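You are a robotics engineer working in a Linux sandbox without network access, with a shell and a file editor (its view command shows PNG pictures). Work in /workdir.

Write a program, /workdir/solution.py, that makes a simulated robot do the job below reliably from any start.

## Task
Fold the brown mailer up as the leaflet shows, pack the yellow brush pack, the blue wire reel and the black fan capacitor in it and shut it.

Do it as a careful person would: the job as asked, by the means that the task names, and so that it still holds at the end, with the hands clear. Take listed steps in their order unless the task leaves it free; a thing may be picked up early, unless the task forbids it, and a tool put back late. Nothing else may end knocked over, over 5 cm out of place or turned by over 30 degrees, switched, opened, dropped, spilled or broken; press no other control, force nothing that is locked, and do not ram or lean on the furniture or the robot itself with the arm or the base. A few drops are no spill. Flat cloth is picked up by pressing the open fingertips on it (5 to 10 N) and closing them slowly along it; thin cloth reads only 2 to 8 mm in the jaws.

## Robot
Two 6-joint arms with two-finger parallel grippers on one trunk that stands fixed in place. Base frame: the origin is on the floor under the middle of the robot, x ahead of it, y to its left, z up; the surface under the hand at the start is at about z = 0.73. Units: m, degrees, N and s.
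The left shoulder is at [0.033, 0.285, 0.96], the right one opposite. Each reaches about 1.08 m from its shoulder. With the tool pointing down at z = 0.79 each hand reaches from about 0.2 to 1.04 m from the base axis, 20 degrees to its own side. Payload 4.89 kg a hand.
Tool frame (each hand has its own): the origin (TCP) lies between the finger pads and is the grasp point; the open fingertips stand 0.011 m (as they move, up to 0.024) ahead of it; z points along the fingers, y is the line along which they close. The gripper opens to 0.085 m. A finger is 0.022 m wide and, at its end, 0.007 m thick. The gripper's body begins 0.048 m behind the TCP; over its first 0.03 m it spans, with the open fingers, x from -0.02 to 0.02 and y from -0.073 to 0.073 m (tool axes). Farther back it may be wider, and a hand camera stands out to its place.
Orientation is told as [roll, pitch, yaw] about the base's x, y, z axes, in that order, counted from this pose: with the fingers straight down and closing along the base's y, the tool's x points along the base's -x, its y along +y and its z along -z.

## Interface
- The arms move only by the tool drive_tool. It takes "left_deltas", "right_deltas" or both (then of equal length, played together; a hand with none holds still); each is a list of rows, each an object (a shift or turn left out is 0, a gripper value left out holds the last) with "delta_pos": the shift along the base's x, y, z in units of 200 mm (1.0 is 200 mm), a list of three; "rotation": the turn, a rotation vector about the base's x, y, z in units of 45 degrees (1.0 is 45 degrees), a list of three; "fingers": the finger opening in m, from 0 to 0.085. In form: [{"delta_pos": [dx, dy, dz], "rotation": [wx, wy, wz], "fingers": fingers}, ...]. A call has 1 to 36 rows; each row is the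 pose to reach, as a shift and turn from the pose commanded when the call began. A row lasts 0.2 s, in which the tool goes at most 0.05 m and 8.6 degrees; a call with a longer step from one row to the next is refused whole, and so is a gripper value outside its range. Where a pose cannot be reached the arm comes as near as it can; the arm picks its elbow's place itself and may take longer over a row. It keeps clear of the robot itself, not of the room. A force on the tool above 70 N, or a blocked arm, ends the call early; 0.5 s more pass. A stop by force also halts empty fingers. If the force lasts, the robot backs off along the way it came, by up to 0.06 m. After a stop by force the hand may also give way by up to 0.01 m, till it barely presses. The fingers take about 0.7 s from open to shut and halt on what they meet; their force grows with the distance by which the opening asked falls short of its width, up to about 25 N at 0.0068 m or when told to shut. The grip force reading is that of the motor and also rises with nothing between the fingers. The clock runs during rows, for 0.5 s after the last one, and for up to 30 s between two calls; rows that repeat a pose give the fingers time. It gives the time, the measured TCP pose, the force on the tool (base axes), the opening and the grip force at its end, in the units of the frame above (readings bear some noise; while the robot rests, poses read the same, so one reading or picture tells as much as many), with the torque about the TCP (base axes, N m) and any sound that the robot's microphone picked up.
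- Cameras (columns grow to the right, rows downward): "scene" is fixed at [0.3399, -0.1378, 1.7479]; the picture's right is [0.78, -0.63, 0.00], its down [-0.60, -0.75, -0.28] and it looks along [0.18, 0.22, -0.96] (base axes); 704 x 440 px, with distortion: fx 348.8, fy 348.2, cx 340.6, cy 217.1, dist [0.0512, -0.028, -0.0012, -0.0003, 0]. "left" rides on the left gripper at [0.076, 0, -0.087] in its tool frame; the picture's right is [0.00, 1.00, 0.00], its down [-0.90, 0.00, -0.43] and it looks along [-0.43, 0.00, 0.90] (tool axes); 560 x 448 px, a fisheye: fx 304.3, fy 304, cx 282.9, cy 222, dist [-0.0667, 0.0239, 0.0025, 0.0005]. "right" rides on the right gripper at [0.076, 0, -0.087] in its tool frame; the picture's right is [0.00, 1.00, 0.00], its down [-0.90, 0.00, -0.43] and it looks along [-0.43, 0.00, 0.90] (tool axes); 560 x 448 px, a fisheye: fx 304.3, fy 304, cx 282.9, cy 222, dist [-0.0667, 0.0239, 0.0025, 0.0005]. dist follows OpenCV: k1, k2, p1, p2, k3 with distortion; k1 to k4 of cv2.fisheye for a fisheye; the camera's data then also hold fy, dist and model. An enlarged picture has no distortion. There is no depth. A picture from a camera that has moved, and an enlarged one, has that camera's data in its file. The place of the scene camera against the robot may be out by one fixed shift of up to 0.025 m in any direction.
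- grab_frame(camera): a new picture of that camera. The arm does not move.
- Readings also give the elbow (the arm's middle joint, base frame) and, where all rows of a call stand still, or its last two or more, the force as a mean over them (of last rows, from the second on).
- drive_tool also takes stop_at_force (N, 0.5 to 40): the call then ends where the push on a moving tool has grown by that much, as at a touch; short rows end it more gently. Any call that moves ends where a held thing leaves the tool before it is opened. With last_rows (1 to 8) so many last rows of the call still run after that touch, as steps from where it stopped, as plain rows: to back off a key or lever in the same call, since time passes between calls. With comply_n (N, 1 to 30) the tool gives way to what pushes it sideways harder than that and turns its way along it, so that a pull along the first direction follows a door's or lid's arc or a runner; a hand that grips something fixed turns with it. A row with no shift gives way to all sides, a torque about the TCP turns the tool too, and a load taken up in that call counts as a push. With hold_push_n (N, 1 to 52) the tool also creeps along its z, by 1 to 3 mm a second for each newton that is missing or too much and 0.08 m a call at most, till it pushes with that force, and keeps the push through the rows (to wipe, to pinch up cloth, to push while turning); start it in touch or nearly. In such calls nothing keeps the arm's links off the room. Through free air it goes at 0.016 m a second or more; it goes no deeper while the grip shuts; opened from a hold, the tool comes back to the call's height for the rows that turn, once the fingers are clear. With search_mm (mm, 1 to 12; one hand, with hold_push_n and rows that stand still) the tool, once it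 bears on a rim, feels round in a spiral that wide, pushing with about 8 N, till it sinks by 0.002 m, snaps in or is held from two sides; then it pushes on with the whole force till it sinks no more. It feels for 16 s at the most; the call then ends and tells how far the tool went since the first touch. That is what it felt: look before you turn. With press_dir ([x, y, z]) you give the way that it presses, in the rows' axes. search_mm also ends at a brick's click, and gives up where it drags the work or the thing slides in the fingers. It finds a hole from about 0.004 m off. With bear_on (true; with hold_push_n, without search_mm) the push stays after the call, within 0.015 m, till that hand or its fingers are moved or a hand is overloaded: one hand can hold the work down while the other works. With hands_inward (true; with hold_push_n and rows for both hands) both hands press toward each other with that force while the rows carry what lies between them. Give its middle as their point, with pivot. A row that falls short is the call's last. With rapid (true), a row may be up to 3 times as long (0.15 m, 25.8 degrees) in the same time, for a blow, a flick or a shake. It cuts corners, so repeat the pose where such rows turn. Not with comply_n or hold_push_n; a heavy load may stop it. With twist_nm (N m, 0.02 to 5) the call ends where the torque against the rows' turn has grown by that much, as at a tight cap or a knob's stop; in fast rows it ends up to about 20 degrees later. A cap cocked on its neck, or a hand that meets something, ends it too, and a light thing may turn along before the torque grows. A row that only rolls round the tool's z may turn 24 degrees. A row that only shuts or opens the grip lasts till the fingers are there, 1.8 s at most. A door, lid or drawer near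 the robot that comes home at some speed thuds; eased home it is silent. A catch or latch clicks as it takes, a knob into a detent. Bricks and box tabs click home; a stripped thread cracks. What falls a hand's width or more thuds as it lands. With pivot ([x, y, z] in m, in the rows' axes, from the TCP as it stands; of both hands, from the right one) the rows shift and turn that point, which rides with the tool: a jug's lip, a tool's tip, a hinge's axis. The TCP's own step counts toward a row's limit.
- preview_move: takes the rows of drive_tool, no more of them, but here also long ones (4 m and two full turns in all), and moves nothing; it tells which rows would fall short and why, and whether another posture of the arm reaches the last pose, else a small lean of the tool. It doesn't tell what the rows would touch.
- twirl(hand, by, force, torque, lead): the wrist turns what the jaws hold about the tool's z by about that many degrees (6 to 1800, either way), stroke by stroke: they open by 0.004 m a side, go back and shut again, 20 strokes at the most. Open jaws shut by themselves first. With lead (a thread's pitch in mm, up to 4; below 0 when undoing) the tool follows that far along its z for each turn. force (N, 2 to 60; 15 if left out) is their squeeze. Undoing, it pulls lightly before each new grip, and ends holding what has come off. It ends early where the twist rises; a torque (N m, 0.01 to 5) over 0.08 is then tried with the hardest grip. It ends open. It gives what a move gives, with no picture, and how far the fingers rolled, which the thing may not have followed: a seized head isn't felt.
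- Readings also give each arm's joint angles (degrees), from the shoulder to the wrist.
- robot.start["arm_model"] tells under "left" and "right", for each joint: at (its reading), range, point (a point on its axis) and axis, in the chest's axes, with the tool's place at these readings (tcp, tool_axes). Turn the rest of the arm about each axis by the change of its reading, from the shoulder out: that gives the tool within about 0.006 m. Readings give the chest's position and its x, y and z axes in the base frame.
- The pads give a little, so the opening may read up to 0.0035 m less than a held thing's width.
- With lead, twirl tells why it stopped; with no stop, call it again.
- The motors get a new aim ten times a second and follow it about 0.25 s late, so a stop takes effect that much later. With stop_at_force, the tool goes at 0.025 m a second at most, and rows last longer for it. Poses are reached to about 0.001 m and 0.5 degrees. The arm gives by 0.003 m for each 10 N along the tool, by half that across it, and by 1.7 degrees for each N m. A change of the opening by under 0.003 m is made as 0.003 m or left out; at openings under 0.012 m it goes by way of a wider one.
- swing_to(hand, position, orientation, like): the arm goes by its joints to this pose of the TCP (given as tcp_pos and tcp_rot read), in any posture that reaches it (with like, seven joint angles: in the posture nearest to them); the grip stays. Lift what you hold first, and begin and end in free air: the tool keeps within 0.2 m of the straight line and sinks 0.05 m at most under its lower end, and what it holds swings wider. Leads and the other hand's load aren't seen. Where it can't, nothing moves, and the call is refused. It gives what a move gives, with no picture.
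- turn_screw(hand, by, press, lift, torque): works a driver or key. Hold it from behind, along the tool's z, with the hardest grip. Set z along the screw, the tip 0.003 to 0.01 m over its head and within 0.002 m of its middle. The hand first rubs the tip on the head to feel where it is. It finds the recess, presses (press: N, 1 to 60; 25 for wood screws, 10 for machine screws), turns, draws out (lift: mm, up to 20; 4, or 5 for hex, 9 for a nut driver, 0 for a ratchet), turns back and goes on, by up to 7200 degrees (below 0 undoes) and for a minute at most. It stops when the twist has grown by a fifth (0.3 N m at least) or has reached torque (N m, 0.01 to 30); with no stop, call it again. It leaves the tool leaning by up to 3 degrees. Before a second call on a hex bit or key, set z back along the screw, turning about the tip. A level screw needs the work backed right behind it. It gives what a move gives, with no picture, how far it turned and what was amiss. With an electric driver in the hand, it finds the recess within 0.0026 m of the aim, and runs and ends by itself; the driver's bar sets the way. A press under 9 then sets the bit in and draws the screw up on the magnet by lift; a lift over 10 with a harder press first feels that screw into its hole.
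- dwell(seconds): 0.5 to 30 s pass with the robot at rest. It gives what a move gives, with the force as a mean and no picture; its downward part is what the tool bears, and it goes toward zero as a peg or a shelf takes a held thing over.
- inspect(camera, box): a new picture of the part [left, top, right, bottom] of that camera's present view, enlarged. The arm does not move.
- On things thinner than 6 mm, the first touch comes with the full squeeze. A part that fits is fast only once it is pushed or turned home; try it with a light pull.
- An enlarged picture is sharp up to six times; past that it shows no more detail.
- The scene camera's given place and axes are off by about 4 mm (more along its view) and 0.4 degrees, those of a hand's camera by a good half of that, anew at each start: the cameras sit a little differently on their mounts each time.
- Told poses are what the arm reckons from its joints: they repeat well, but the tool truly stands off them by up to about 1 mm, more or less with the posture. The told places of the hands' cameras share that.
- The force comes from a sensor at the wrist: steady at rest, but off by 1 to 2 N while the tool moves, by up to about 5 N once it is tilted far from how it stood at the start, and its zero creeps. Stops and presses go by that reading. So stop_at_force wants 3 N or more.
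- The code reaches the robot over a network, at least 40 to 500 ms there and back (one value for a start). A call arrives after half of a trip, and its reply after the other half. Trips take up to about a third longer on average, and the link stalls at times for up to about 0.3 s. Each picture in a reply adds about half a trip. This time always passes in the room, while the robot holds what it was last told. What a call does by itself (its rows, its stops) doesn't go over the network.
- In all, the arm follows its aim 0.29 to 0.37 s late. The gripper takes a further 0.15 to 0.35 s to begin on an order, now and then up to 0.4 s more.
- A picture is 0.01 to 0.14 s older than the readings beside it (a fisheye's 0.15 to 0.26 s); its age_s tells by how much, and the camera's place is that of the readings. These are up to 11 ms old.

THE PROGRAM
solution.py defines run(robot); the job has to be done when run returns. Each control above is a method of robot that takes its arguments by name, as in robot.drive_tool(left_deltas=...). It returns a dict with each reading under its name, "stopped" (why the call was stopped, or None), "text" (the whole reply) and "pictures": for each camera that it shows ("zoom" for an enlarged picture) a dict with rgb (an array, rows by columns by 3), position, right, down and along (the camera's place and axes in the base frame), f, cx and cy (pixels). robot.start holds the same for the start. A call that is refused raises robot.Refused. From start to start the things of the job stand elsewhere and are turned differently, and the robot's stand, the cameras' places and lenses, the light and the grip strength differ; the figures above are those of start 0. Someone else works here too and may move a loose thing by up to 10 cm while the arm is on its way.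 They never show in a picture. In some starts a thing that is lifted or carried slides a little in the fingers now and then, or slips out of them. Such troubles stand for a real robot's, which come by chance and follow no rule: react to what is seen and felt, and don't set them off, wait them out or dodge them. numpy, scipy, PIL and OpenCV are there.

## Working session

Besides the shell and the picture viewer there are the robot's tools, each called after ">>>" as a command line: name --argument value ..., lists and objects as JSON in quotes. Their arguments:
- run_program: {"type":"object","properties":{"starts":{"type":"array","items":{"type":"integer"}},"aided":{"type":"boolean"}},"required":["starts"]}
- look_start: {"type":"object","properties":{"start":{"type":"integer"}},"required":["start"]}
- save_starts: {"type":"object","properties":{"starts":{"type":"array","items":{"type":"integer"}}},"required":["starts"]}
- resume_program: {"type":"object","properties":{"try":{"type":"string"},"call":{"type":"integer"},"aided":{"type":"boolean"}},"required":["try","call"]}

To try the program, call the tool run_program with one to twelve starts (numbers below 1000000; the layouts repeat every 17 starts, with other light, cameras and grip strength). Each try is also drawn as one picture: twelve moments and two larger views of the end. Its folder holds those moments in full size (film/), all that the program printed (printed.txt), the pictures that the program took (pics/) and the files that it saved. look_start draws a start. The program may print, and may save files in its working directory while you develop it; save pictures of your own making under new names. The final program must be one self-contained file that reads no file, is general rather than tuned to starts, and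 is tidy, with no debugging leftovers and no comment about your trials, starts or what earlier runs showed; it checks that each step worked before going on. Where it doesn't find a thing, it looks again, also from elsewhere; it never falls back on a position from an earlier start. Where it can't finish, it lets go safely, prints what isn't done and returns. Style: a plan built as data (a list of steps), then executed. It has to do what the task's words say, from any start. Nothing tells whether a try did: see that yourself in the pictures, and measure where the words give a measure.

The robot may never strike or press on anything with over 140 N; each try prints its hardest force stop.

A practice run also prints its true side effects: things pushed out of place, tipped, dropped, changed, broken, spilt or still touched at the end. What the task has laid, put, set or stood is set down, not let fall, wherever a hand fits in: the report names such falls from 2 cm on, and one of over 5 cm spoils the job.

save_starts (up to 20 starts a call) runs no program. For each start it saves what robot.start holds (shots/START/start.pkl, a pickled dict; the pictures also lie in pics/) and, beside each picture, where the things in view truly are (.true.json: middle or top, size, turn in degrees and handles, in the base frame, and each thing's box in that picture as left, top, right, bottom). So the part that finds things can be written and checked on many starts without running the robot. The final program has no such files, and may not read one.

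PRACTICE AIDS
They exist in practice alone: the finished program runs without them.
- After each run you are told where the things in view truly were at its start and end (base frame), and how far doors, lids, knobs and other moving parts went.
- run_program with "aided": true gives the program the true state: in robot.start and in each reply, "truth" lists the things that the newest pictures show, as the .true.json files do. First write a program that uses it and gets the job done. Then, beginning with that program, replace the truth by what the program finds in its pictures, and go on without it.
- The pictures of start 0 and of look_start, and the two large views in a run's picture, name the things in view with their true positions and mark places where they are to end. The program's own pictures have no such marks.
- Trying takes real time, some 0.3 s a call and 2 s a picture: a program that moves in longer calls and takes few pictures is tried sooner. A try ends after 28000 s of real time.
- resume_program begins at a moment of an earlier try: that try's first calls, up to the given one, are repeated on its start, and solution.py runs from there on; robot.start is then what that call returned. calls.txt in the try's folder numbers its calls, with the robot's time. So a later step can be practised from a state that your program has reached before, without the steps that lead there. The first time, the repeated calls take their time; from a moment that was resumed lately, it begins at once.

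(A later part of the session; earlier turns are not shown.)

```bash
cd /workdir && cat src/b_model.py src/b_sight.py
```

```text
# ---------------------------------------------------------------------------------------------
# The mailer and the things to be packed
# ---------------------------------------------------------------------------------------------

CARD = 3.0
Panel = namedtuple('Panel', 'parent crease hinge axis outline')
Item = namedtuple('Item', 'name colour width length height round set_down push')
PACK = Item('yellow brush pack', 'yellow', 40.0, 70.0, 16.0, False, (-26, 8), -36)
REEL = Item('blue wire reel', 'blue', 52.0, 52.0, 17.0, True, (27, -17), 29)
CAPACITOR = Item('black fan capacitor', 'black', 38.0, 46.0, 17.0, False, (3, 21), 0)
ITEMS = PACK, REEL, CAPACITOR
BOX_BOUNDS = (vec(-105, -66, 0), vec(105, 66, 77)), (vec(-157, 52, 77), vec(157, 78, 270))


def rectangle(u0, u1, v0, v1):
    return [(u0, v0), (u1, v0), (u1, v1), (u0, v1)]


def cut_blank():
    """The panels as they lie flat; a positive turn about a hinge's axis folds the panel inward."""
    notch = [(11 * cos(a), -137.1 + 11 * sin(a)) for a in range(0, 181, 45)]
    ear = [(100.8, 135.2), (135, 132.6), (160.2, 119), (160.2, 71), (156.5, 67.4), (100.8, 67.4)]
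    wing = [(93.3, 140), (104, 142), (114, 146), (126, 155), (140, 169), (156.3, 192), (156.3, 233), (93.3, 255)]
    tuck = [(87.8, 261.4), (87.8, 308), (85, 318.5), (77.3, 326.2), (66.8, 329)]
    inner = [(183, 61.7), (254.5, 58.6), (254.5, 46), (257.7, 46), (257.7, 22), (254.5, 22)]
    panels = {}

    def add(name, parent, hinge, axis, outline, flip=(1, 1), crease=None):
        flat = np.column_stack([np.array(outline, float) * flip, np.full(len(outline), CARD / 2)])
        panels[name] = Panel(parent, crease or name, vec(*hinge, CARD / 2), vec(*axis, 0), flat)

    add('base', None, (0, 0), (0, 0), rectangle(-103.3, 103.3, -64, 64))
    add('front wall', 'base', (0, -64), (-1, 0), [(-100.8, -137.1), (-100.8, -64), (100.8, -64), (100.8, -137.1)] + notch)
    add('back wall', 'base', (0, 64), (1, 0), rectangle(-100.8, 100.8, 64, 137.1))
    add('lid', 'back wall', (0, 137.1), (1, 0), rectangle(-93.3, 93.3, 137.1, 261.4))
    add('tuck', 'lid', (0, 261.4), (1, 0), tuck + [(-u, v) for u, v in reversed(tuck)])
    for s, side in HAND.items():
        add(f'{side} front ear', 'front wall', (s * 99.8, 0), (0, -s), ear, (s, -1))
        add(f'{side} back ear', 'back wall', (s * 99.8, 0), (0, -s), ear, (s, 1))
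        add(f'{side} wing', 'lid', (s * 92.2, 0), (0, -s), wing, (s, 1))
        add(f'{side} outer wall', 'base', (s * 103.3, 0), (0, -s), rectangle(103.3, 176.4, -65.5, 65.5), (s, 1))
        add(f'{side} wall top', f'{side} outer wall', (s * 176.4, 0), (0, -s), rectangle(176.4, 183, -61.7, 61.7), (s, 1),
            crease=f'{side} inner wall')
        add(f'{side} inner wall', f'{side} wall top', (s * 183, 0), (0, -s), inner + [(u, -v) for u, v in reversed(inner)], (s, 1))
    return panels


PANELS = cut_blank()
CREASES = [name for name, panel in PANELS.items() if panel.parent and panel.crease == name]
PANEL_BOUNDS = [np.array([f(panel.outline[:, :2], axis=0) for panel in PANELS.values()]) for f in (np.min, np.max)]
CHART_CORNER = vec(-262, -142)


def chart_blank():
    """A map of the flat blank, a cell to the mm: the number of the panel there, or -1."""
    chart = np.full((476, 525), -1, np.int32)
    for number, panel in enumerate(PANELS.values()):
        cv2.fillPoly(chart, [np.int32(16 * (panel.outline[:, :2] - CHART_CORNER))], number, shift=4)
    return chart


def dot_rims():
    """Points along all panels' rims: the panel's number, the point, the way out of the panel."""
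    dots = []
    for number, panel in enumerate(PANELS.values()):
        corners, following = panel.outline, np.roll(panel.outline, -1, axis=0)
        sense = np.sign(np.cross(corners, following)[:, 2].sum())
        for a, b in zip(corners, following):
            count = int(np.linalg.norm(b - a) / 5.5)
            dots += [(number, a + (b - a) * (k + 0.5) / count, sense * np.cross(unit(b - a), UP)) for k in range(count)]
    return [np.array(column) for column in zip(*dots)]


def dot_faces():
    """Points spread over all panels: the panel's number, the point."""
    v, u = np.mgrid[6:CHART.shape[0]:13, 5:CHART.shape[1]:13].reshape(2, -1)
    points = np.column_stack([np.column_stack([u, v]) + CHART_CORNER, np.full(len(u), CARD / 2)])
    return CHART[v, u][CHART[v, u] >= 0], points[CHART[v, u] >= 0]


CHART = chart_blank()
RIM_PANEL, RIM_POINT, RIM_OUT = dot_rims()
FACE_PANEL, FACE_POINT = dot_faces()


class Mailer:
    """The mailer in the room: its frame, and the angles that its creases are folded to."""

    def __init__(self, frame, folds):
        self.frame, self.folds = frame, folds
        places = {None: (frame.R, frame.origin)}
        hinges = turn([panel.axis * folds.get(panel.crease, 0.0) for panel in PANELS.values()])
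        for (name, panel), R in zip(PANELS.items(), hinges):
            parent_R, parent_t = places[panel.parent]
            places[name] = parent_R @ R, parent_t + parent_R @ (panel.hinge - R @ panel.hinge)
        self.R, self.t = (np.array([places[name][k] for name in PANELS]) for k in (0, 1))

    def place(self, panels, points):
        """Where points of the flat blank are, given the numbers of their panels."""
        return np.einsum('nij,nj->ni', self.R[panels], points) + self.t[panels]

    def hit(self, eye, rays):
        """For each ray, the number of the first panel that it meets, or -1."""
        eyes, ways = np.einsum('pi,pij->pj', eye - self.t, self.R), rays @ self.R
        depth = (CARD / 2 - eyes[:, 2:]) / (ways[..., 2] + 1e-9)
        cells = eyes[:, None, :2] + depth[..., None] * ways[..., :2] - CHART_CORNER + 0.5
        u, v = np.moveaxis(np.clip(cells, 0, vec(*CHART.shape[::-1]) - 1).astype(int), -1, 0)
        depth[(CHART[v, u] != np.arange(len(PANELS))[:, None]) | (depth <= 0)] = np.inf
        return np.where(np.isinf(depth.min(axis=0)), -1, depth.argmin(axis=0))


def blank_distance(points):
    """How far points of the mailer's frame lie from the flat blank, or a little less."""
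    points = np.asarray(points)[:, None, :2]
    return np.linalg.norm(points - np.clip(points, *PANEL_BOUNDS), axis=2).min(axis=1)


def outline_of(item, margin=0.0):
    """Points round an item's top face in its own frame, a margin outside of its rim."""
    ways = np.array([(cos(a), sin(a)) for a in range(0, 360, 10)])
    if not item.round:
        ways /= np.abs(ways).max(axis=1, keepdims=True)
    return np.column_stack([ways * (vec(item.width, item.length) / 2 + margin), np.full(len(ways), item.height)])


# ---------------------------------------------------------------------------------------------
# Sight. Colours are logarithmic: hue tells card from wood, and warmth tells both from the floor.
# Panels that face away from the light look warmer, which tells one panel from another.
# ---------------------------------------------------------------------------------------------

HUE, WARMTH, BRIGHTNESS = range(3)
COLOUR_STEP = vec(0.025, 0.12, 0.25)        # a plain difference in each of the three
SHADE_HUE = -0.12                           # how the card's hue goes with its warmth in the shade
WELL_SEEN, BARELY_SEEN = 0.8, 0.6           # shares of the model's borders found in the pictures


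class View:
    """A picture of a hand's fisheye camera."""

    def __init__(self, name, picture, opening):
        self.name, self.dist = name, np.asarray(picture['dist'], float)
        self.focal, self.centre = vec(picture['f'], picture['fy']), vec(picture['cx'], picture['cy'])
        self.told = 1000 * vec(*picture['position']), np.array([picture[axis] for axis in ('right', 'down', 'along')], float)
        self.eye, self.axes = self.told
        rgb = cv2.GaussianBlur(picture['rgb'].astype(np.float32), (0, 0), 0.9)
        red, green, blue = np.moveaxis(np.log(rgb + 8), -1, 0)
        self.burnt_out = np.clip((rgb[..., 0] - 246) / 6, 0, 1) * np.maximum(0, green + 0.68 * (green - blue) - red)
        red = red + self.burnt_out
        self.colour = np.dstack([green - 0.6 * red - 0.4 * blue, red - blue, (red + green + blue) / 3])
        rows, columns = np.indices(red.shape)
        aside = np.abs(columns - self.centre[0])
        above_fingers = rows - self.centre[1] < np.where(aside < 48 + 2 * opening, 18, 80 - opening)
        self.usable = (above_fingers & (np.hypot(aside, rows - self.centre[1]) < 305)).astype(np.float32)
        self.tint = self.is_card = None

    def mount(self, error):
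        """Corrects the camera's place by a shift and a turn in its own axes."""
        eye, axes = self.told
        self.eye, self.axes = eye + error[:3] @ axes, turn(error[3:]) @ axes

    def know_card(self, card):
        """Rates each pixel from 0 to 1 as card, given the colour of card that lies flat."""
        self.tint = self.colour - np.float32(card)
        shade = np.clip(self.tint[..., WARMTH], 0, 0.35)
        hue = (self.tint[..., HUE] - SHADE_HUE * shade) / COLOUR_STEP[HUE]
        warmth = (self.tint[..., WARMTH] - shade) / COLOUR_STEP[WARMTH]
        self.is_card = np.float32(1 / (1 + np.hypot(np.where(hue > 0, hue / 2, hue), warmth / 1.3) ** 4))

    def rate(self, colour):
        """Rates each pixel from 0 to 1 as having the colour of an item's top, or as brown."""
        hue, warmth, brightness = np.moveaxis(self.tint, -1, 0)
        margins = {'yellow': [(hue + 0.6 * self.burnt_out - 0.1) / 0.12, (warmth + 0.05) / 0.2],
                   'blue': [(-0.8 - warmth) / 0.5],
                   'black': [(-0.22 - warmth) / 0.2, (warmth + 0.8) / 0.2, (0.35 - brightness) / 0.2],
                   'brown': [(warmth + 0.22) / 0.3]}[colour]
        return np.float32(np.clip(0.5 + np.min(margins, axis=0), 0, 1))

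    def _bent(self, angle):
        return angle * np.polyval([*self.dist[::-1], 1.0], angle ** 2)

    def pixels(self, points):
        local = (points - self.eye) @ self.axes.T
        radius = np.linalg.norm(local[..., :2], axis=-1, keepdims=True) + 1e-9
        return self.centre + self.focal * local[..., :2] * self._bent(np.arctan2(radius, local[..., 2:])) / radius

    def rays(self, pixels):
        flat = (pixels - self.centre) / self.focal
        radius = np.linalg.norm(flat, axis=-1, keepdims=True) + 1e-9
        angles = np.linspace(0, 1.5, 200)
        angle = np.interp(radius, self._bent(angles), angles)
        return np.concatenate([flat * np.sin(angle) / radius, np.cos(angle)], axis=-1) @ self.axes

    def on_level(self, pixels, z):
        rays = self.rays(pixels)
        return self.eye + rays * (z - self.eye[2]) / np.minimum(rays[..., 2:], -1e-3)


def read(image, pixels):
    """An image's values at an array of pixel positions; zero outside of it."""
    grid = np.float32(pixels).reshape(len(pixels), -1, 2)
    return cv2.remap(image, grid, None, cv2.INTER_LINEAR).reshape(pixels.shape[:-1] + image.shape[2:])


Borders = namedtuple('Borders', 'panels points out found expected')


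def panel_warmth(view, mailer):
    """The warmth of each panel in a picture, NaN where little of it shows; the last is for none."""
    pixels = view.pixels(mailer.place(FACE_PANEL, FACE_POINT))
    shows = (mailer.hit(view.eye, view.rays(pixels)) == FACE_PANEL) & (read(view.usable * view.is_card, pixels) > 0.5)
    warmth = read(view.colour, pixels)[:, WARMTH]
    groups = [warmth[shows & (FACE_PANEL == number)] for number in range(len(PANELS) + 1)]
    return np.array([np.median(group) if len(group) > 3 else np.nan for group in groups])


def find_borders(view, mailer, reach):
    """Follows the model's rims where they border on another colour, and finds that border in
    the picture, up to reach pixels away."""
    def seen(points):
        return view.pixels(mailer.place(RIM_PANEL, points))

    middle = seen(RIM_POINT)
    along = seen(RIM_POINT + np.cross(UP, RIM_OUT)) - middle
    out = along[:, ::-1] * (1, -1) / (np.linalg.norm(along, axis=1, keepdims=True) + 1e-9)
    outward, upward = (np.sum((seen(RIM_POINT + way) - middle) * out, axis=1) for way in (RIM_OUT, UP))
    out *= np.sign(outward)[:, None]
    panel, beyond, farther = (mailer.hit(view.eye, view.rays(middle + k * out)) for k in (-2.5, 2.5, 5))
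    warmth = panel_warmth(view, mailer)
    contrast = warmth[panel] - warmth[beyond]
    facing = np.einsum('pi,pi->p', view.eye - mailer.t, mailer.R[:, :, 2])[RIM_PANEL]
    points = RIM_POINT + np.outer(np.sign(np.where(beyond < 0, outward * upward, facing)), CARD / 2 * UP)
    rim = seen(points)
    keep = ((panel == RIM_PANEL) & (beyond == farther) & ((beyond < 0) | (np.abs(contrast) > 0.09))
            & (read(view.usable, rim[:, None] + [[-4], [4]] * out[:, None]).min(axis=1) > 0.9))
    if not keep.any():
        return Borders(RIM_PANEL[:0], points[:0], out[:0], rim[:0], 0)
    rim, out, beyond, contrast = rim[keep], out[keep], beyond[keep, None], contrast[keep, None]
    offsets = np.arange(-reach - 3, reach + 4.0)
    across = rim[:, None] + offsets[:, None] * out[:, None]
    colour, is_card = read(view.colour, across), read(view.is_card, across)
    alike = np.where(beyond < 0, is_card, np.clip((colour[..., WARMTH] - warmth[beyond]) / contrast, 0, 1))
    drop = cv2.filter2D(np.float32(alike), -1, np.float32([[1, 1, 1, 0, -1, -1, -1]]) / 3) * read(view.usable, across)
    best = 3 + (drop * np.exp(-(offsets / (1.5 * reach)) ** 2))[:, 3:-3].argmax(axis=1)
    change = np.sum(np.gradient(colour / COLOUR_STEP, axis=1) ** 2, axis=2)
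    weight = change * (np.abs(offsets - offsets[best, None]) < 2.5) + 1e-9
    found = rim + (weight @ offsets / weight.sum(axis=1))[:, None] * out
    clear = drop[np.arange(len(rim)), best] > 0.4
    return Borders(RIM_PANEL[keep][clear], points[keep][clear], out[clear], found[clear], len(rim))


def refine(views, build, leeway, reaches):
    """Moves a model's rims onto the pictures' borders; build makes the model for given changes.

    Gives the changes, and the share of the expected borders that the model then lies on."""
    def misses(changes):
        mailer = build(changes)
        return np.concatenate([np.sum((view.pixels(mailer.place(b.panels, b.points)) - b.found) * b.out, axis=1)
                               for view, b in zip(views, borders)])

    changes = np.zeros(len(leeway))
    for reach in reaches:
        mailer = build(changes)
        borders = [find_borders(view, mailer, reach) for view in views]
        miss = misses(changes)
        slopes = np.array([(misses(changes + 0.05 * way) - miss) / 0.05 for way in np.eye(len(leeway))])
        step = np.zeros(len(leeway))
        for scale in reach * vec(0.6, 0.4, 0.3, 0.25, 0.25):
            weighted = slopes * 0.3 / (1 + ((miss + step @ slopes) / scale) ** 2) ** 2
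            step = -np.linalg.solve(weighted @ slopes.T + np.diag(leeway ** -2.0), weighted @ miss + changes * leeway ** -2.0)
        changes = changes + step
    return changes, np.sum(np.abs(misses(changes)) < 1.6) / max(100, sum(b.expected for b in borders))


def best_place(views, ratings, mailer, reach, swing):
    """Of the shifts and turns of the model within reach, the one that covers the most card."""
    frame, points = mailer.frame, mailer.frame.from_base(mailer.place(FACE_PANEL[::3], FACE_POINT[::3]))
    for pitch, pace in (24, 10), (7, 3):
        shifts = np.array([(x, y, 0) for x in span(-reach, reach, pitch) for y in span(-reach, reach, pitch)])
        turns = span(-swing, swing, pace)
        cover = np.array([sum(read(rating, view.pixels(frame.moved(turned=turned).to_base(points) + shifts[:, None])).sum(axis=1)
                              for view, rating in zip(views, ratings)) for turned in turns])
        k, n = np.unravel_index(cover.argmax(), cover.shape)
        frame, reach, swing = frame.moved(*shifts[n], turns[k]), pitch, pace
    return frame


def best_folds(views, mailer, creases):
    """Of all the angles of these creases, those at which the model covers just the card, with
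    each panel of one shade."""
    def merit_of(panels):
        means = np.bincount(panels + 1, is_card * warmth) / (np.bincount(panels + 1, is_card) + 1e-9)
        even = 1 / (1 + ((warmth - means[panels + 1]) / 0.09) ** 2)
        return np.sum(np.where(panels < 0, 1 - is_card, is_card * (0.3 + 0.7 * even)))

    now, step = vec(*(mailer.folds[crease] for crease in creases)), 4 * len(creases)
    choices = [[angle for angle in np.arange(a % step - 8, 100 if 'inner' in crease else 135, step)] for a, crease in zip(now, creases)]
    choices = np.array(list(itertools.product(*choices)))
    models = [Mailer(mailer.frame, {**mailer.folds, **dict(zip(creases, angles))}) for angles in choices]
    rims = np.array([model.place(RIM_PANEL[::3], RIM_POINT[::3]) for model in models])
    swept = rims[:, np.ptp(rims, axis=0).any(axis=1)].reshape(-1, 3)
    merit = -0.5 * np.abs(choices - now).sum(axis=1)
    for view in views:
        area = np.zeros(view.usable.shape, np.uint8)
        cv2.fillConvexPoly(area, cv2.convexHull(np.int32(view.pixels(swept))), 1)
        rows, columns = 3 * np.array(np.nonzero((area * view.usable)[::3, ::3]))
        is_card, warmth = view.is_card[rows, columns], view.colour[rows, columns, WARMTH]
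        rays = view.rays(np.column_stack([columns, rows]))
        merit += [merit_of(model.hit(view.eye, rays)) for model in models]
    return {**mailer.folds, **dict(zip(creases, choices[merit.argmax()]))}


def match_item(view, item, z):
    """The places where a picture shows something like the item: how alike, and its frame."""
    def match(frames):
        pixels = view.pixels(np.array([frame.to_base(bands) for frame in frames]))
        inner, rim, near, far = np.moveaxis(read(rating, pixels).mean(axis=2), 1, 0)
        alike = (inner + 2 * rim - 2 * near - far) / 3
        return alike.max(), frames[alike.argmax()]

    rating = view.rate(item.colour) * view.usable
    bands = np.array([outline_of(item, margin) for margin in (-8, -2.5, 2.5, 7)])
    if item.colour == 'yellow':
        bands[..., 2] /= 2
    blobs = cv2.morphologyEx(np.uint8(rating > 0.5), cv2.MORPH_OPEN, np.ones((3, 3), np.uint8))
    _, _, stats, centres = cv2.connectedComponentsWithStats(cv2.dilate(blobs, np.ones((3, 3), np.uint8)))
    for area, centre in zip(stats[1:, cv2.CC_STAT_AREA], centres[1:]):
        frame = Frame(*view.on_level(centre, z + bands[0, 0, 2])[:2], z, 0)
        if not 0.35 < area / (cv2.contourArea(np.float32(view.pixels(frame.to_base(bands[2])))) + 1) < 2.5:
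            continue
        for shift, turns in (4, range(0, 180, 10)), (2, (-6, -3, 0, 3, 6)), (0.8, (-1.5, 0, 1.5)):
            steps = shift * np.arange(-2, 3)
            alike, frame = match([frame.moved(dx, dy, 0, turned) for dx in steps for dy in steps
                                  for turned in ([0] if item.round else turns)])
        yield alike, frame


class Eyes:
    """Keeps track of the mailer, the table's edge and the things to be packed."""

    def __init__(self, robot):
        self.robot = robot
        self.frame, self.folds = Frame(580, 0, 730, -90), dict.fromkeys(CREASES, 0.0)
        self.mounts = {name: np.zeros(6) for name in HAND.values()}
        self.card, self.spots = {}, {}

    @property
    def mailer(self):
        return Mailer(self.frame, self.folds)

    def view(self, name, opening=0.0):
        view = View(name, self.robot.grab_frame(camera=name)['pictures'][name], opening)
        view.mount(self.mounts[name])
        if name in self.card:
            view.know_card(self.card[name])
        return view

    def fit(self, views, reaches=(14, 9, 5, 3, 3)):
        """Refines the frame and the folds; gives how well they then agree with the pictures."""
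        def build(changes):
            folds = {crease: self.folds[crease] + change for crease, change in zip(CREASES, changes[3:])}
            return Mailer(self.frame.moved(*changes[:2], turned=changes[2]), folds)

        standing = self.folds['back wall'] > 5
        leeway = [5.0 if abs(self.folds[crease]) > 5 or (standing and crease == 'lid') else 0.01 for crease in CREASES]
        changes, agreement = refine(views, build, vec(20, 20, 8, *leeway), reaches)
        mailer = build(changes)
        self.frame, self.folds = mailer.frame, mailer.folds
        return agreement

    def learn_card(self, views):
        """Takes the card's colour, as each camera renders it, from the flat blank."""
        inward = self.frame.to_base(RIM_POINT - 15 * RIM_OUT)
        for name in HAND.values():
            samples = []
            for view in (view for view in views if view.name == name):
                pixels = view.pixels(inward)
                samples += list(read(view.colour, pixels)[read(view.usable, pixels) > 0.9])
            if len(samples) < 100:
                return False
            self.card[name] = np.median(samples, axis=0)
        for view in views:
            view.know_card(self.card[view.name])
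        return True

    def find_blank(self, views):
        ratings = []
        for view in views:
            hue, warmth = view.colour[..., HUE], view.colour[..., WARMTH]
            brown = (warmth > np.quantile(warmth[view.usable > 0], 0.85) - 0.2) & (view.usable > 0)
            wood, card = np.quantile(hue[brown], (0.15, 0.85))
            ratings.append(np.float32(np.clip(2 * (hue - wood) / (card - wood) - 1, -1, 1) * brown - 1.0 * ~brown) * view.usable)
        before = self.frame
        self.frame = best_place(views, ratings, self.mailer, 260, 180)
        self.frame = Frame(*self.frame.origin, (self.frame.yaw + 270) % 360 - 270)
        if self.learn_card(views) and self.fit(views) > 0.5:
            return True
        self.frame = before
        return False

    def calibrate(self, views, z):
        """Finds how the cameras truly sit on the hands, from the blank seen from several sides."""
        def build(changes):
            for view in views:
                view.mount(changes[3:9] if view.name == 'left' else changes[9:])
            return Mailer(frame.moved(*changes[:2], turned=changes[2]), {})

        self.frame = Frame(*self.frame.origin[:2], z, self.frame.yaw)
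        if not (self.follow(views[-2:], {}) and self.learn_card(views)):
            raise Trouble('the blank is not to be seen')
        frame = self.frame
        changes, agreement = refine(views, build, vec(20, 20, 8, *[2.5, 2.5, 2.5, 0.3, 0.3, 0.3] * 2), (8, 5, 3, 3))
        self.frame, self.folds = build(changes).frame, dict.fromkeys(CREASES, 0.0)
        self.mounts = {'left': changes[3:9], 'right': changes[9:]}
        self.agreement = agreement

    def refold(self, views, groups):
        """Tries all angles of each group of creases; gives how well the model then agrees."""
        self.fit(views, (14, 9, 5))
        for creases in groups:
            self.folds = best_folds(views, self.mailer, creases)
        return self.fit(views, (9, 5, 3, 3))

    def follow(self, views, worked):
        """Finds the mailer anew; worked gives the creases that were just folded, with their limits.

        It tries what is likely first, then other folds, then other places."""
        before = self.frame, self.folds
        likely = {**self.folds, **{crease: np.mean(limits) for crease, limits in worked.items()}}
        best = 0.0, *before
        for attempt in range(6):
            if attempt in (0, 2, 4):
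                self.frame, self.folds = before[0], before[1] if attempt == 4 else likely
            if attempt >= 2:
                ratings = [(2 * view.is_card - 1) * view.usable for view in views]
                self.frame = best_place(views, ratings, self.mailer, 140, 70)
            groups = [list(worked)] * bool(worked) + [[crease] for crease in CREASES if attempt]
            best = max(best, (self.refold(views, groups), self.frame, self.folds), key=lambda found: found[0])
            if best[0] > WELL_SEEN:
                break
        self.agreement = best[0]; self.attempts = attempt
        self.frame, self.folds = best[1:] if best[0] > BARELY_SEEN else before
        return best[0] > BARELY_SEEN

    def find_edge(self, views):
        """Finds the table's near edge, as a straight border between brown and the floor."""
        ys, xs, slopes = np.arange(-400, 401, 16.0), np.arange(self.frame.origin[0] - 400, self.frame.origin[0]), span(-0.1, 0.1, 0.005)
        points = np.stack(np.broadcast_arrays(xs, ys[:, None], self.frame.origin[2]), axis=-1)
        rise = 0
        for view in views:
            pixels = view.pixels(points)
            brown, usable = read(view.rate('brown'), pixels), read(view.usable, pixels)
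            rise += cv2.filter2D(brown, -1, np.float32([[-1] * 5 + [0] + [1] * 5]) / 5) * cv2.erode(usable, np.ones((1, 13)))
        support = np.array([sum(np.roll(row, -round(slope * y)) for y, row in zip(ys, rise)) for slope in slopes])
        k, n = np.unravel_index(support.argmax(), support.shape)
        if support.max() < 15:
            raise Trouble("the table's edge is not to be seen")
        self.edge_x, self.edge_slope = xs[n], slopes[k]
        self.edge_yaw = -90 - np.degrees(slopes[k])
        self.support = support.max()

    def edge(self, y):
        return self.edge_x + self.edge_slope * y

    def find_item(self, item, views):
        """Finds an item on the table or in the box; gives whether it did."""
        found = [(alike, frame) for view in views for alike, frame in match_item(view, item, self.frame.origin[2])
                 if alike > 0.5 and self.edge(frame.origin[1]) < frame.origin[0] and np.hypot(*frame.origin[:2]) < 1050]
        self.found = found
        if found:
            self.spots[item] = max(found, key=lambda match: match[0])[1]
        return bool(found)
```

```bash
cd /workdir && cat src/a_motion.py src/d_plan.py src/dev.py src/dev_true.py
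```

```text
import itertools
import re
from collections import namedtuple

import cv2
import numpy as np
from scipy.spatial.transform import Rotation

# Lengths are in mm and angles in degrees, except in what is sent to or read from the robot.
# Mailer frame: origin on the table under the middle of the base panel, u to the right along the
# long side, v toward the lid, z up.

LEFT, RIGHT = -1, 1
HAND = {LEFT: 'left', RIGHT: 'right'}
LOST = 'held thing left'
UP = np.array([0.0, 0.0, 1.0])


class Trouble(Exception):
    """A step did not come out as it should."""


def sin(a):
    return np.sin(np.radians(a))


def cos(a):
    return np.cos(np.radians(a))


def vec(*x):
    return np.array(x, float)


def unit(x):
    return np.asarray(x, float) / np.linalg.norm(x)


def turn(rotation_vector):
    return Rotation.from_rotvec(np.radians(rotation_vector)).as_matrix()


def turn_between(a, b):
    return np.degrees(Rotation.from_matrix(b @ a.T).as_rotvec())


def ramp(x, xs, ys):
    return float(np.interp(x, xs, ys))


def span(a, b, step):
    """From a to b, both included, in even steps no longer than step."""
    return np.linspace(a, b, int(np.ceil(abs(b - a) / step)) + 1)


# ---------------------------------------------------------------------------------------------
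# Tool poses and arm motion
# ---------------------------------------------------------------------------------------------

Pose = namedtuple('Pose', 'p R w')          # TCP, tool axes as columns, finger opening
TOOL_DOWN_BASE = np.diag([-1.0, 1.0, -1.0])
TOOL_DOWN = turn([0, 0, 90]) @ TOOL_DOWN_BASE
PAD_HALF_WIDTH, PAD_THICKNESS = 11.0, 6.0


def tip_ahead(opening):
    """How far the fingertips stand ahead of the TCP."""
    return np.sqrt(57.0 ** 2 - (opening / 2 - 5.15) ** 2) - 32.0


def tool(at, yaw=0.0, lean=(0.0, 0.0), w=0.0, part=(0.0, 0.0, 0.0)):
    """The pose that puts a part of the fingers (tool axes, from between their tips) at a point.

    At yaw 0 the fingers close along u and the camera is on the front side; lean tilts the
    hand's body toward u and v."""
    R = turn([-lean[1], lean[0], 0]) @ turn([0, 0, yaw]) @ TOOL_DOWN
    return Pose(np.asarray(at, float) - R @ (np.asarray(part, float) + tip_ahead(w) * UP), R, w)


def touching(at, out, yaw, lean):
    """Shut fingers whose tip just touches, at a point, a face with the outward normal given."""
    facing = np.clip(5 * tool(at, yaw, lean).R.T @ out, -1, 1)
    return tool(at, yaw, lean, 0, -facing * vec(PAD_HALF_WIDTH, PAD_THICKNESS, 0))


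def one_finger(at, lean, w=85.0):
    """An open hand that leans toward u, with the inner face of its lower fingertip at a point."""
    return tool(at, 0, (lean, 0), w, (0, -w / 2, 0))


def fingertips(pose):
    return pose.p + tip_ahead(pose.w) * pose.R[:, 2]


def shifted(pose, by):
    return pose._replace(p=pose.p + np.asarray(by, float))


def mirrored(pose, side):
    """A pose written for the right of the mailer, as it is on the given side."""
    if side == RIGHT:
        return pose
    flip = np.diag([-1.0, 1.0, 1.0])
    return Pose(flip @ pose.p, flip @ pose.R @ np.diag([1.0, -1.0, 1.0]), pose.w)


class Frame:
    """A level frame on the table."""

    def __init__(self, x, y, z, yaw):
        self.origin, self.yaw, self.R = vec(x, y, z), yaw, turn([0, 0, yaw])

    def to_base(self, points):
        return np.asarray(points, float) @ self.R.T + self.origin

    def from_base(self, points):
        return (np.asarray(points, float) - self.origin) @ self.R

    def place(self, pose):
        return Pose(self.to_base(pose.p), self.R @ pose.R, pose.w)

    def moved(self, dx=0.0, dy=0.0, dz=0.0, turned=0.0):
        return Frame(*(self.origin + vec(dx, dy, dz)), self.yaw + turned)


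class Arms:
    """Drives both hands through poses given in the base frame."""

    def __init__(self, robot):
        self.robot, self.reply = robot, robot.start
        self.aim = {side: self.pose(side) for side in HAND}
        self.heard, self.carrying = '', False

    def reading(self, side, name):
        return np.asarray(self.reply[f'{HAND[side]}_{name}'], float)

    def opening(self, side):
        return 1000 * float(self.reading(side, 'gripper_width'))

    def pose(self, side):
        R = Rotation.from_euler('xyz', self.reading(side, 'tcp_rot'), degrees=True).as_matrix()
        opening = float(np.clip(self.opening(side), 0, 85))
        return Pose(1000 * self.reading(side, 'tcp_pos'), R @ TOOL_DOWN_BASE, opening)

    def force(self, side):
        return self.reading(side, 'contact_force')

    def _rows(self, start, poses, step, swing):
        rows = []
        for goal in poses:
            rotation = turn_between(start.R, goal.R)
            n = max(1, int(np.ceil(max(np.linalg.norm(goal.p - start.p) / step,
                                       np.linalg.norm(rotation) / swing) - 1e-6)))
            rows += [Pose(start.p + (goal.p - start.p) * k / n, turn(rotation * k / n) @ start.R,
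                          start.w + (goal.w - start.w) * k / n) for k in range(1, n + 1)]
            start = goal
        return rows

    def move(self, paths, step=45.0, swing=8.4, **options):
        """Plays {side: [pose, ...]}, at most step mm and swing degrees a row.

        Gives why the robot stopped or fell short, or None."""
        rows = {side: self._rows(self.aim[side], poses, step, swing) for side, poses in paths.items()}
        count = max(map(len, rows.values()))
        rows = {side: (r + r[-1:] * count)[:count] for side, r in rows.items()}
        for first in range(0, count, 36):
            batch = {side: r[first:first + 36] for side, r in rows.items()}
            deltas = {f'{HAND[side]}_deltas': [
                {'delta_pos': ((pose.p - self.aim[side].p) / 200).tolist(),
                 'rotation': (turn_between(self.aim[side].R, pose.R) / 45).tolist(),
                 'fingers': float(np.clip(pose.w, 0, 85)) / 1000} for pose in poses]
                for side, poses in batch.items()}
            self.reply = self.robot.drive_tool(**deltas, **options)
            text, stopped = self.reply['text'], self.reply['stopped']
            self.heard += text
            short = [side for side in batch if f'{HAND[side]} hand out of reach' in text]
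            self.aim.update({side: poses[-1] for side, poses in batch.items()})
            meant = dict(self.aim)
            for side in HAND if stopped else short:
                self.aim[side] = self.pose(side)._replace(w=meant[side].w)
            if stopped and LOST in stopped and not self.carrying:
                done = first + int(re.search(r'row (\d+)', stopped).group(1))
                rest = {side: rows[side][min(done, count - 1):] if side in rows else [meant[side]] for side in HAND}
                return self.move(rest, step, swing, **options)
            if stopped:
                return stopped
            if any(np.linalg.norm(self.aim[side].p - meant[side].p) > 10 for side in short):
                return 'the pose is out of reach'
        return None

    def play(self, paths, **options):
        stopped = self.move(paths, **options)
        if stopped:
            raise Trouble(f'a move did not reach its end ({stopped})')

    def grip(self, side, opening):
        """Sets the fingers; gives the opening that they came to."""
        self.move({side: [self.aim[side]._replace(w=opening)] * 2})
        return self.opening(side)

    def wait(self, seconds):
        self.reply = self.robot.dwell(seconds=seconds)
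        self.heard += self.reply['text']

    def press(self, side, force, gap, rest=None, stiffness=3.2):
        """Closes a gap below the fingers and leans on what is there; gives how far the aim sank."""
        rest = self.force(side) if rest is None else rest
        sunk, limit = 0.0, gap + force / stiffness + 8
        for attempt in range(9):
            felt = (self.force(side) - rest)[2]
            if abs(felt - force) < max(1.2, 0.12 * force) or (felt < force and sunk >= limit):
                break
            advance = (force - felt) / stiffness + (gap if attempt == 0 else 1.0 if felt < 0.5 else 0.0)
            advance = min(advance, limit - sunk)
            self.play({side: [shifted(self.aim[side], -advance * UP)] * 2}, step=8)
            sunk += advance
        if (self.force(side) - rest)[2] < force / 2:
            raise Trouble(f'the {HAND[side]} hand found nothing to press on')
        return sunk

    def bear_down(self, side, force, gap):
        """Presses down, and eases off any sideways push that comes with it."""
        rest = self.force(side)
        self.press(side, force, gap)
        for _ in range(3):
            sideways = (self.force(side) - rest) * vec(1, 1, 0)
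            if np.linalg.norm(sideways) < 1.5:
                break
            self.play({side: [shifted(self.aim[side], sideways / 3.5)] * 2})

    def lower(self, side, depth, force=6.0):
        """Sinks slowly till the hand bears on something; gives the depth that was left."""
        rest, goal = self.force(side), shifted(self.aim[side], -depth * UP)
        for _ in range(4):
            stopped = self.move({side: [goal]}, step=3, stop_at_force=force)
            if stopped and LOST in stopped:
                raise Trouble('the thing slipped out of the fingers')
            if not stopped or (self.force(side) - rest)[2] > force / 3:
                break
        return self.pose(side).p[2] - goal.p[2]


# ---------------------------------------------------------------------------------------------
# The plan: each step, with the angles that its panels have to rest at afterwards
# ---------------------------------------------------------------------------------------------

Step = namedtuple('Step', 'title action arguments folds packs', defaults=((), {}, None))


def sided(title, action, order, folds):
    return [Step(title.format(HAND[side]), action, (side,), {f'{HAND[side]} {panel}': limits for panel, limits in folds.items()})
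            for side in order]


PLAN = [
    Step('find the blank', Job.find_blank),
    Step('survey the table', Job.survey),
    Step("slide the blank to the table's edge", Job.bring_to_edge),
    Step('raise the back wall', Job.raise_back_wall, folds={'back wall': (62, 95)}),
    Step('raise the front wall', Job.raise_front_wall, folds={'front wall': (68, 98)}),
    *sided('turn in the {} ears', Job.turn_ears, (RIGHT, LEFT), {'front ear': (80, 105), 'back ear': (80, 105)}),
    *sided('raise the {} outer wall', Job.raise_outer_wall, (LEFT, RIGHT), {'outer wall': (28, 60)}),
    *sided('roll down the {} inner wall', Job.roll_inner_wall, (RIGHT, LEFT),
           {'outer wall': (84, 96), 'wall top': (80, 100), 'inner wall': (80, 100)}),
    Step("slide the box back from the table's edge", Job.slide_back),
    *[Step(f'pack the {item.name}', Job.pack, (item,), packs=item) for item in ITEMS],
    *sided('fold the {} wing', Job.fold_wing, (RIGHT, LEFT), {'wing': (86, 112)}),
    Step('fold the tuck', Job.fold_tuck, folds={'tuck': (33, 80)}),
    Step('shut the lid', Job.shut_lid, folds={'lid': (85, 95), 'tuck': (82, 98)}),
]


def carry_out(job, step):
    for attempt in range(3):
        try:
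            step.action(job, *step.arguments)
            job.look(step.folds)
            log(job, step.title.upper())
            for panel, (low, high) in step.folds.items():
                if not low <= job.eyes.folds[panel] <= high:
                    raise Trouble(f'the {panel} rests at {job.eyes.folds[panel]:.0f} degrees')
            return True
        except Trouble as trouble:
            print(f'{step.title}: {trouble}')
            log(job, 'TROUBLE')
            job.let_go()
            job.look(step.folds)
    return False


def run(robot):
    job = Job(robot)
    log(job, 'job')
    for number, step in enumerate(PLAN):
        if not carry_out(job, step):
            print('Not done: ' + '; '.join(step.title for step in PLAN[number:]))
            return
    print('Done.')

np.set_printoptions(precision=1, suppress=True, linewidth=200)
SH={'front wall':'F','back wall':'B','lid':'lid','tuck flap':'tuck','left front ear':'lfe','right front ear':'rfe','left back ear':'lbe','right back ear':'rbe','left outer wall':'lo','left wall top':'lt','left inner wall':'li','right outer wall':'ro','right wall top':'rt','right inner wall':'ri','left lid wing':'lw','right lid wing':'rw'}
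TRUE_NAME={n:'brown mailer '+n.replace('wing','lid wing').replace('tuck','tuck flap') for n in PANELS}
DEV={'last':{},'heard':0,'looks':[],'truth':[]}
_print=print
def print(*a,**k):
    if 'Mock' in globals(): return _print(*a)
    with open('log.txt','a') as f: _print(*a,file=f)
    if isinstance(a[0],str) and re.match(r'Done|Not done|[a-z][^#]*: ',a[0]): _print(*a)
class Tap:
    """keeps the newest truth and all texts"""
    def __init__(s,r): s.r=r; s.start=r.start; s.Refused=r.Refused; s.text=''; s.truth={}; s.ever={}; s.n=0
    def __getattr__(s,k):
        f=getattr(s.r,k)
        def g(**a):
            o=f(**a); s.text+=o['text']+'\n'; s.n+=1; s.clock=o.get('clock',0)
            if k!='grab_frame' or a.get('camera')!='right': s.truth={}
            s.truth.update({t['name']:t for t in o.get('truth') or []}); s.ever.update(s.truth); return o
        return g
def log(job,tag=''):
    arms=job.arms
    if tag=='job':
        arms.robot=job.eyes.robot=Tap(arms.robot); return
    tap=arms.robot; t=tap.truth; m=t.get('brown mailer',{})
    now={v:round(t['brown mailer '+k]['now']) for k,v in SH.items() if 'brown mailer '+k in t}
    s=' '.join(f'{k}={v}' for k,v in now.items() if abs(v-DEV['last'].get(k,0))>1); DEV['last'].update({k:v for k,v in now.items() if abs(v-DEV['last'].get(k,0))>1})
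    F=' '.join(f"{'LR'[h>0]}{np.round(job.frame.R.T@arms.force(h)).astype(int)}" for h in HAND if np.linalg.norm(arms.force(h))>2.5).replace('  ',' ').replace('[ ','[')
    e=[f"{'LR'[h>0]}err{job.frame.R.T@(arms.pose(h).p-arms.aim[h].p)}" for h in HAND if np.linalg.norm(arms.pose(h).p-arms.aim[h].p)>2+0.5*np.linalg.norm(arms.force(h))]
    pos=f"{' '.join(str(int(round(x*1000))) for x in m['centre'][:2])} {m.get('yaw'):.0f}" if m else ''
    it=''
    if tag.startswith('PACK') and m:
        f=Frame(m['centre'][0]*1000,m['centre'][1]*1000,729.4,m['yaw']); it='; '.join(f"{i.name.split()[-1]} {f.from_base(1000*np.array(t[i.name]['centre'])).round()} {t[i.name]['yaw']-m['yaw']:.0f} t{t[i.name]['tilt']}" for i in ITEMS if i.name in t)
    print(f"{arms.reply['clock']:.0f} #{tap.n} {tag}: {s} | {pos} {F} {it}",*e,flush=True)
    extra={l.strip()[:150] for l in tap.text.replace('clock:','\nclock:').split('\n') if l.strip() and not l.startswith(('left_','right_','clock','chest','right joints','left joints','picture','left:','right:'))}
    extra={re.sub(r'; the commanded.*','',x) for x in extra}
    if extra: print('    !',' / '.join(extra)[:400])
    tap.text=''
    if type(tap.r).__name__=='Mock': print('      ',tap.r.report()); tap.r.snap(); tap.r.marks.append((tag,len(tap.r.poses)))
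    if tag.isupper() and DEV['looks']:
        import pickle; DEV['looks'][-1]['tag']=tag
        if type(tap.r).__name__!='Mock': pickle.dump(DEV['looks'],open('looks.pkl','wb'))
def where(J,h):
    p=J.arms.pose(h); return f'tip{J.frame.from_base(fingertips(p))} w{p.w:.1f}'
def record(robot,name):
    r=robot.grab_frame(camera=name); p=dict(r['pictures'][name]); p['png']=cv2.imencode('.png',p.pop('rgb'))[1]
    DEV['looks'].append({'camera':name,'picture':p,'truth':r.get('truth'),'call':robot.n,'clock':r.get('clock'),'tcp':{k:r[k] for k in r if 'tcp' in k or 'width' in k}}); return r
EDGES=[(569, 61, 392), (683, 56, 556), (474, 119, 344), (552, 105, 400), (530, 81, 352), (611, -4, 496), (591, 105, 436), (696, -85, 464), (588, 27, 412), (672, 56, 496), (639, 30, 460), (701, -71, 552), (596, -42, 388), (702, 20, 512), (655, 59, 512), (581, 77, 348), (696, 23, 508)]
class Eyes:
    def __init__(s,robot):
        s.robot=robot; s.frame=Frame(580,0,730,-90); s.folds=dict.fromkeys(PANELS,0.0); s.spots={}; s.edge_yaw=-90; s.xe=None
    def view(s,name): return {t['name']:t for t in record(s.robot,name)['truth']}
    def edge(s,y): return s.xe
    def follow(s,views,moved=()):
        t={}
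        for v in views: t.update(v)
        if 'brown mailer' not in t:
            if not any('mailer' in n for n in t): return False
            print('   (no base in truth)')
        else:
            m=t['brown mailer']; A=[m['yaw']]+[np.degrees(np.arctan2(*(k*np.array(t['brown mailer '+n]['axis'])[1::-1]))) for n,k in(('front wall',-1),('back wall',1)) if 'axis' in t.get('brown mailer '+n,{})]
            s.frame=Frame(m['centre'][0]*1000,m['centre'][1]*1000,s.frame.origin[2],np.mean([(a+270)%360-270 for a in A]))
        for n in moved: s.folds[n]=np.mean(moved[n])
        t={**getattr(s.robot,'ever',{}),**t}
        s.folds.update({n:t[q]['now'] for n,q in TRUE_NAME.items() if q in t})
        return True
    def find_blank(s,views):
        ok=s.follow(views); f=s.frame
        s.xe=getattr(s.robot.r,'xe',None) if type(s.robot.r).__name__=='Mock' else min(EDGES,key=lambda e:np.hypot(e[0]-f.origin[0],e[1]-f.origin[1]))[2]-4
        return ok
    def calibrate(s,views,z): s.follow(views[-2:]); s.frame=Frame(*s.frame.origin[:2],z,s.frame.yaw)
    def find_edge(s,views): pass
    def find_item(s,item,views):
        for v in views:
            if item.name in v:
                m=v[item.name]; s.spots[item]=Frame(m['centre'][0]*1000,m['centre'][1]*1000,s.frame.origin[2],m['yaw']); return True
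        return False
```

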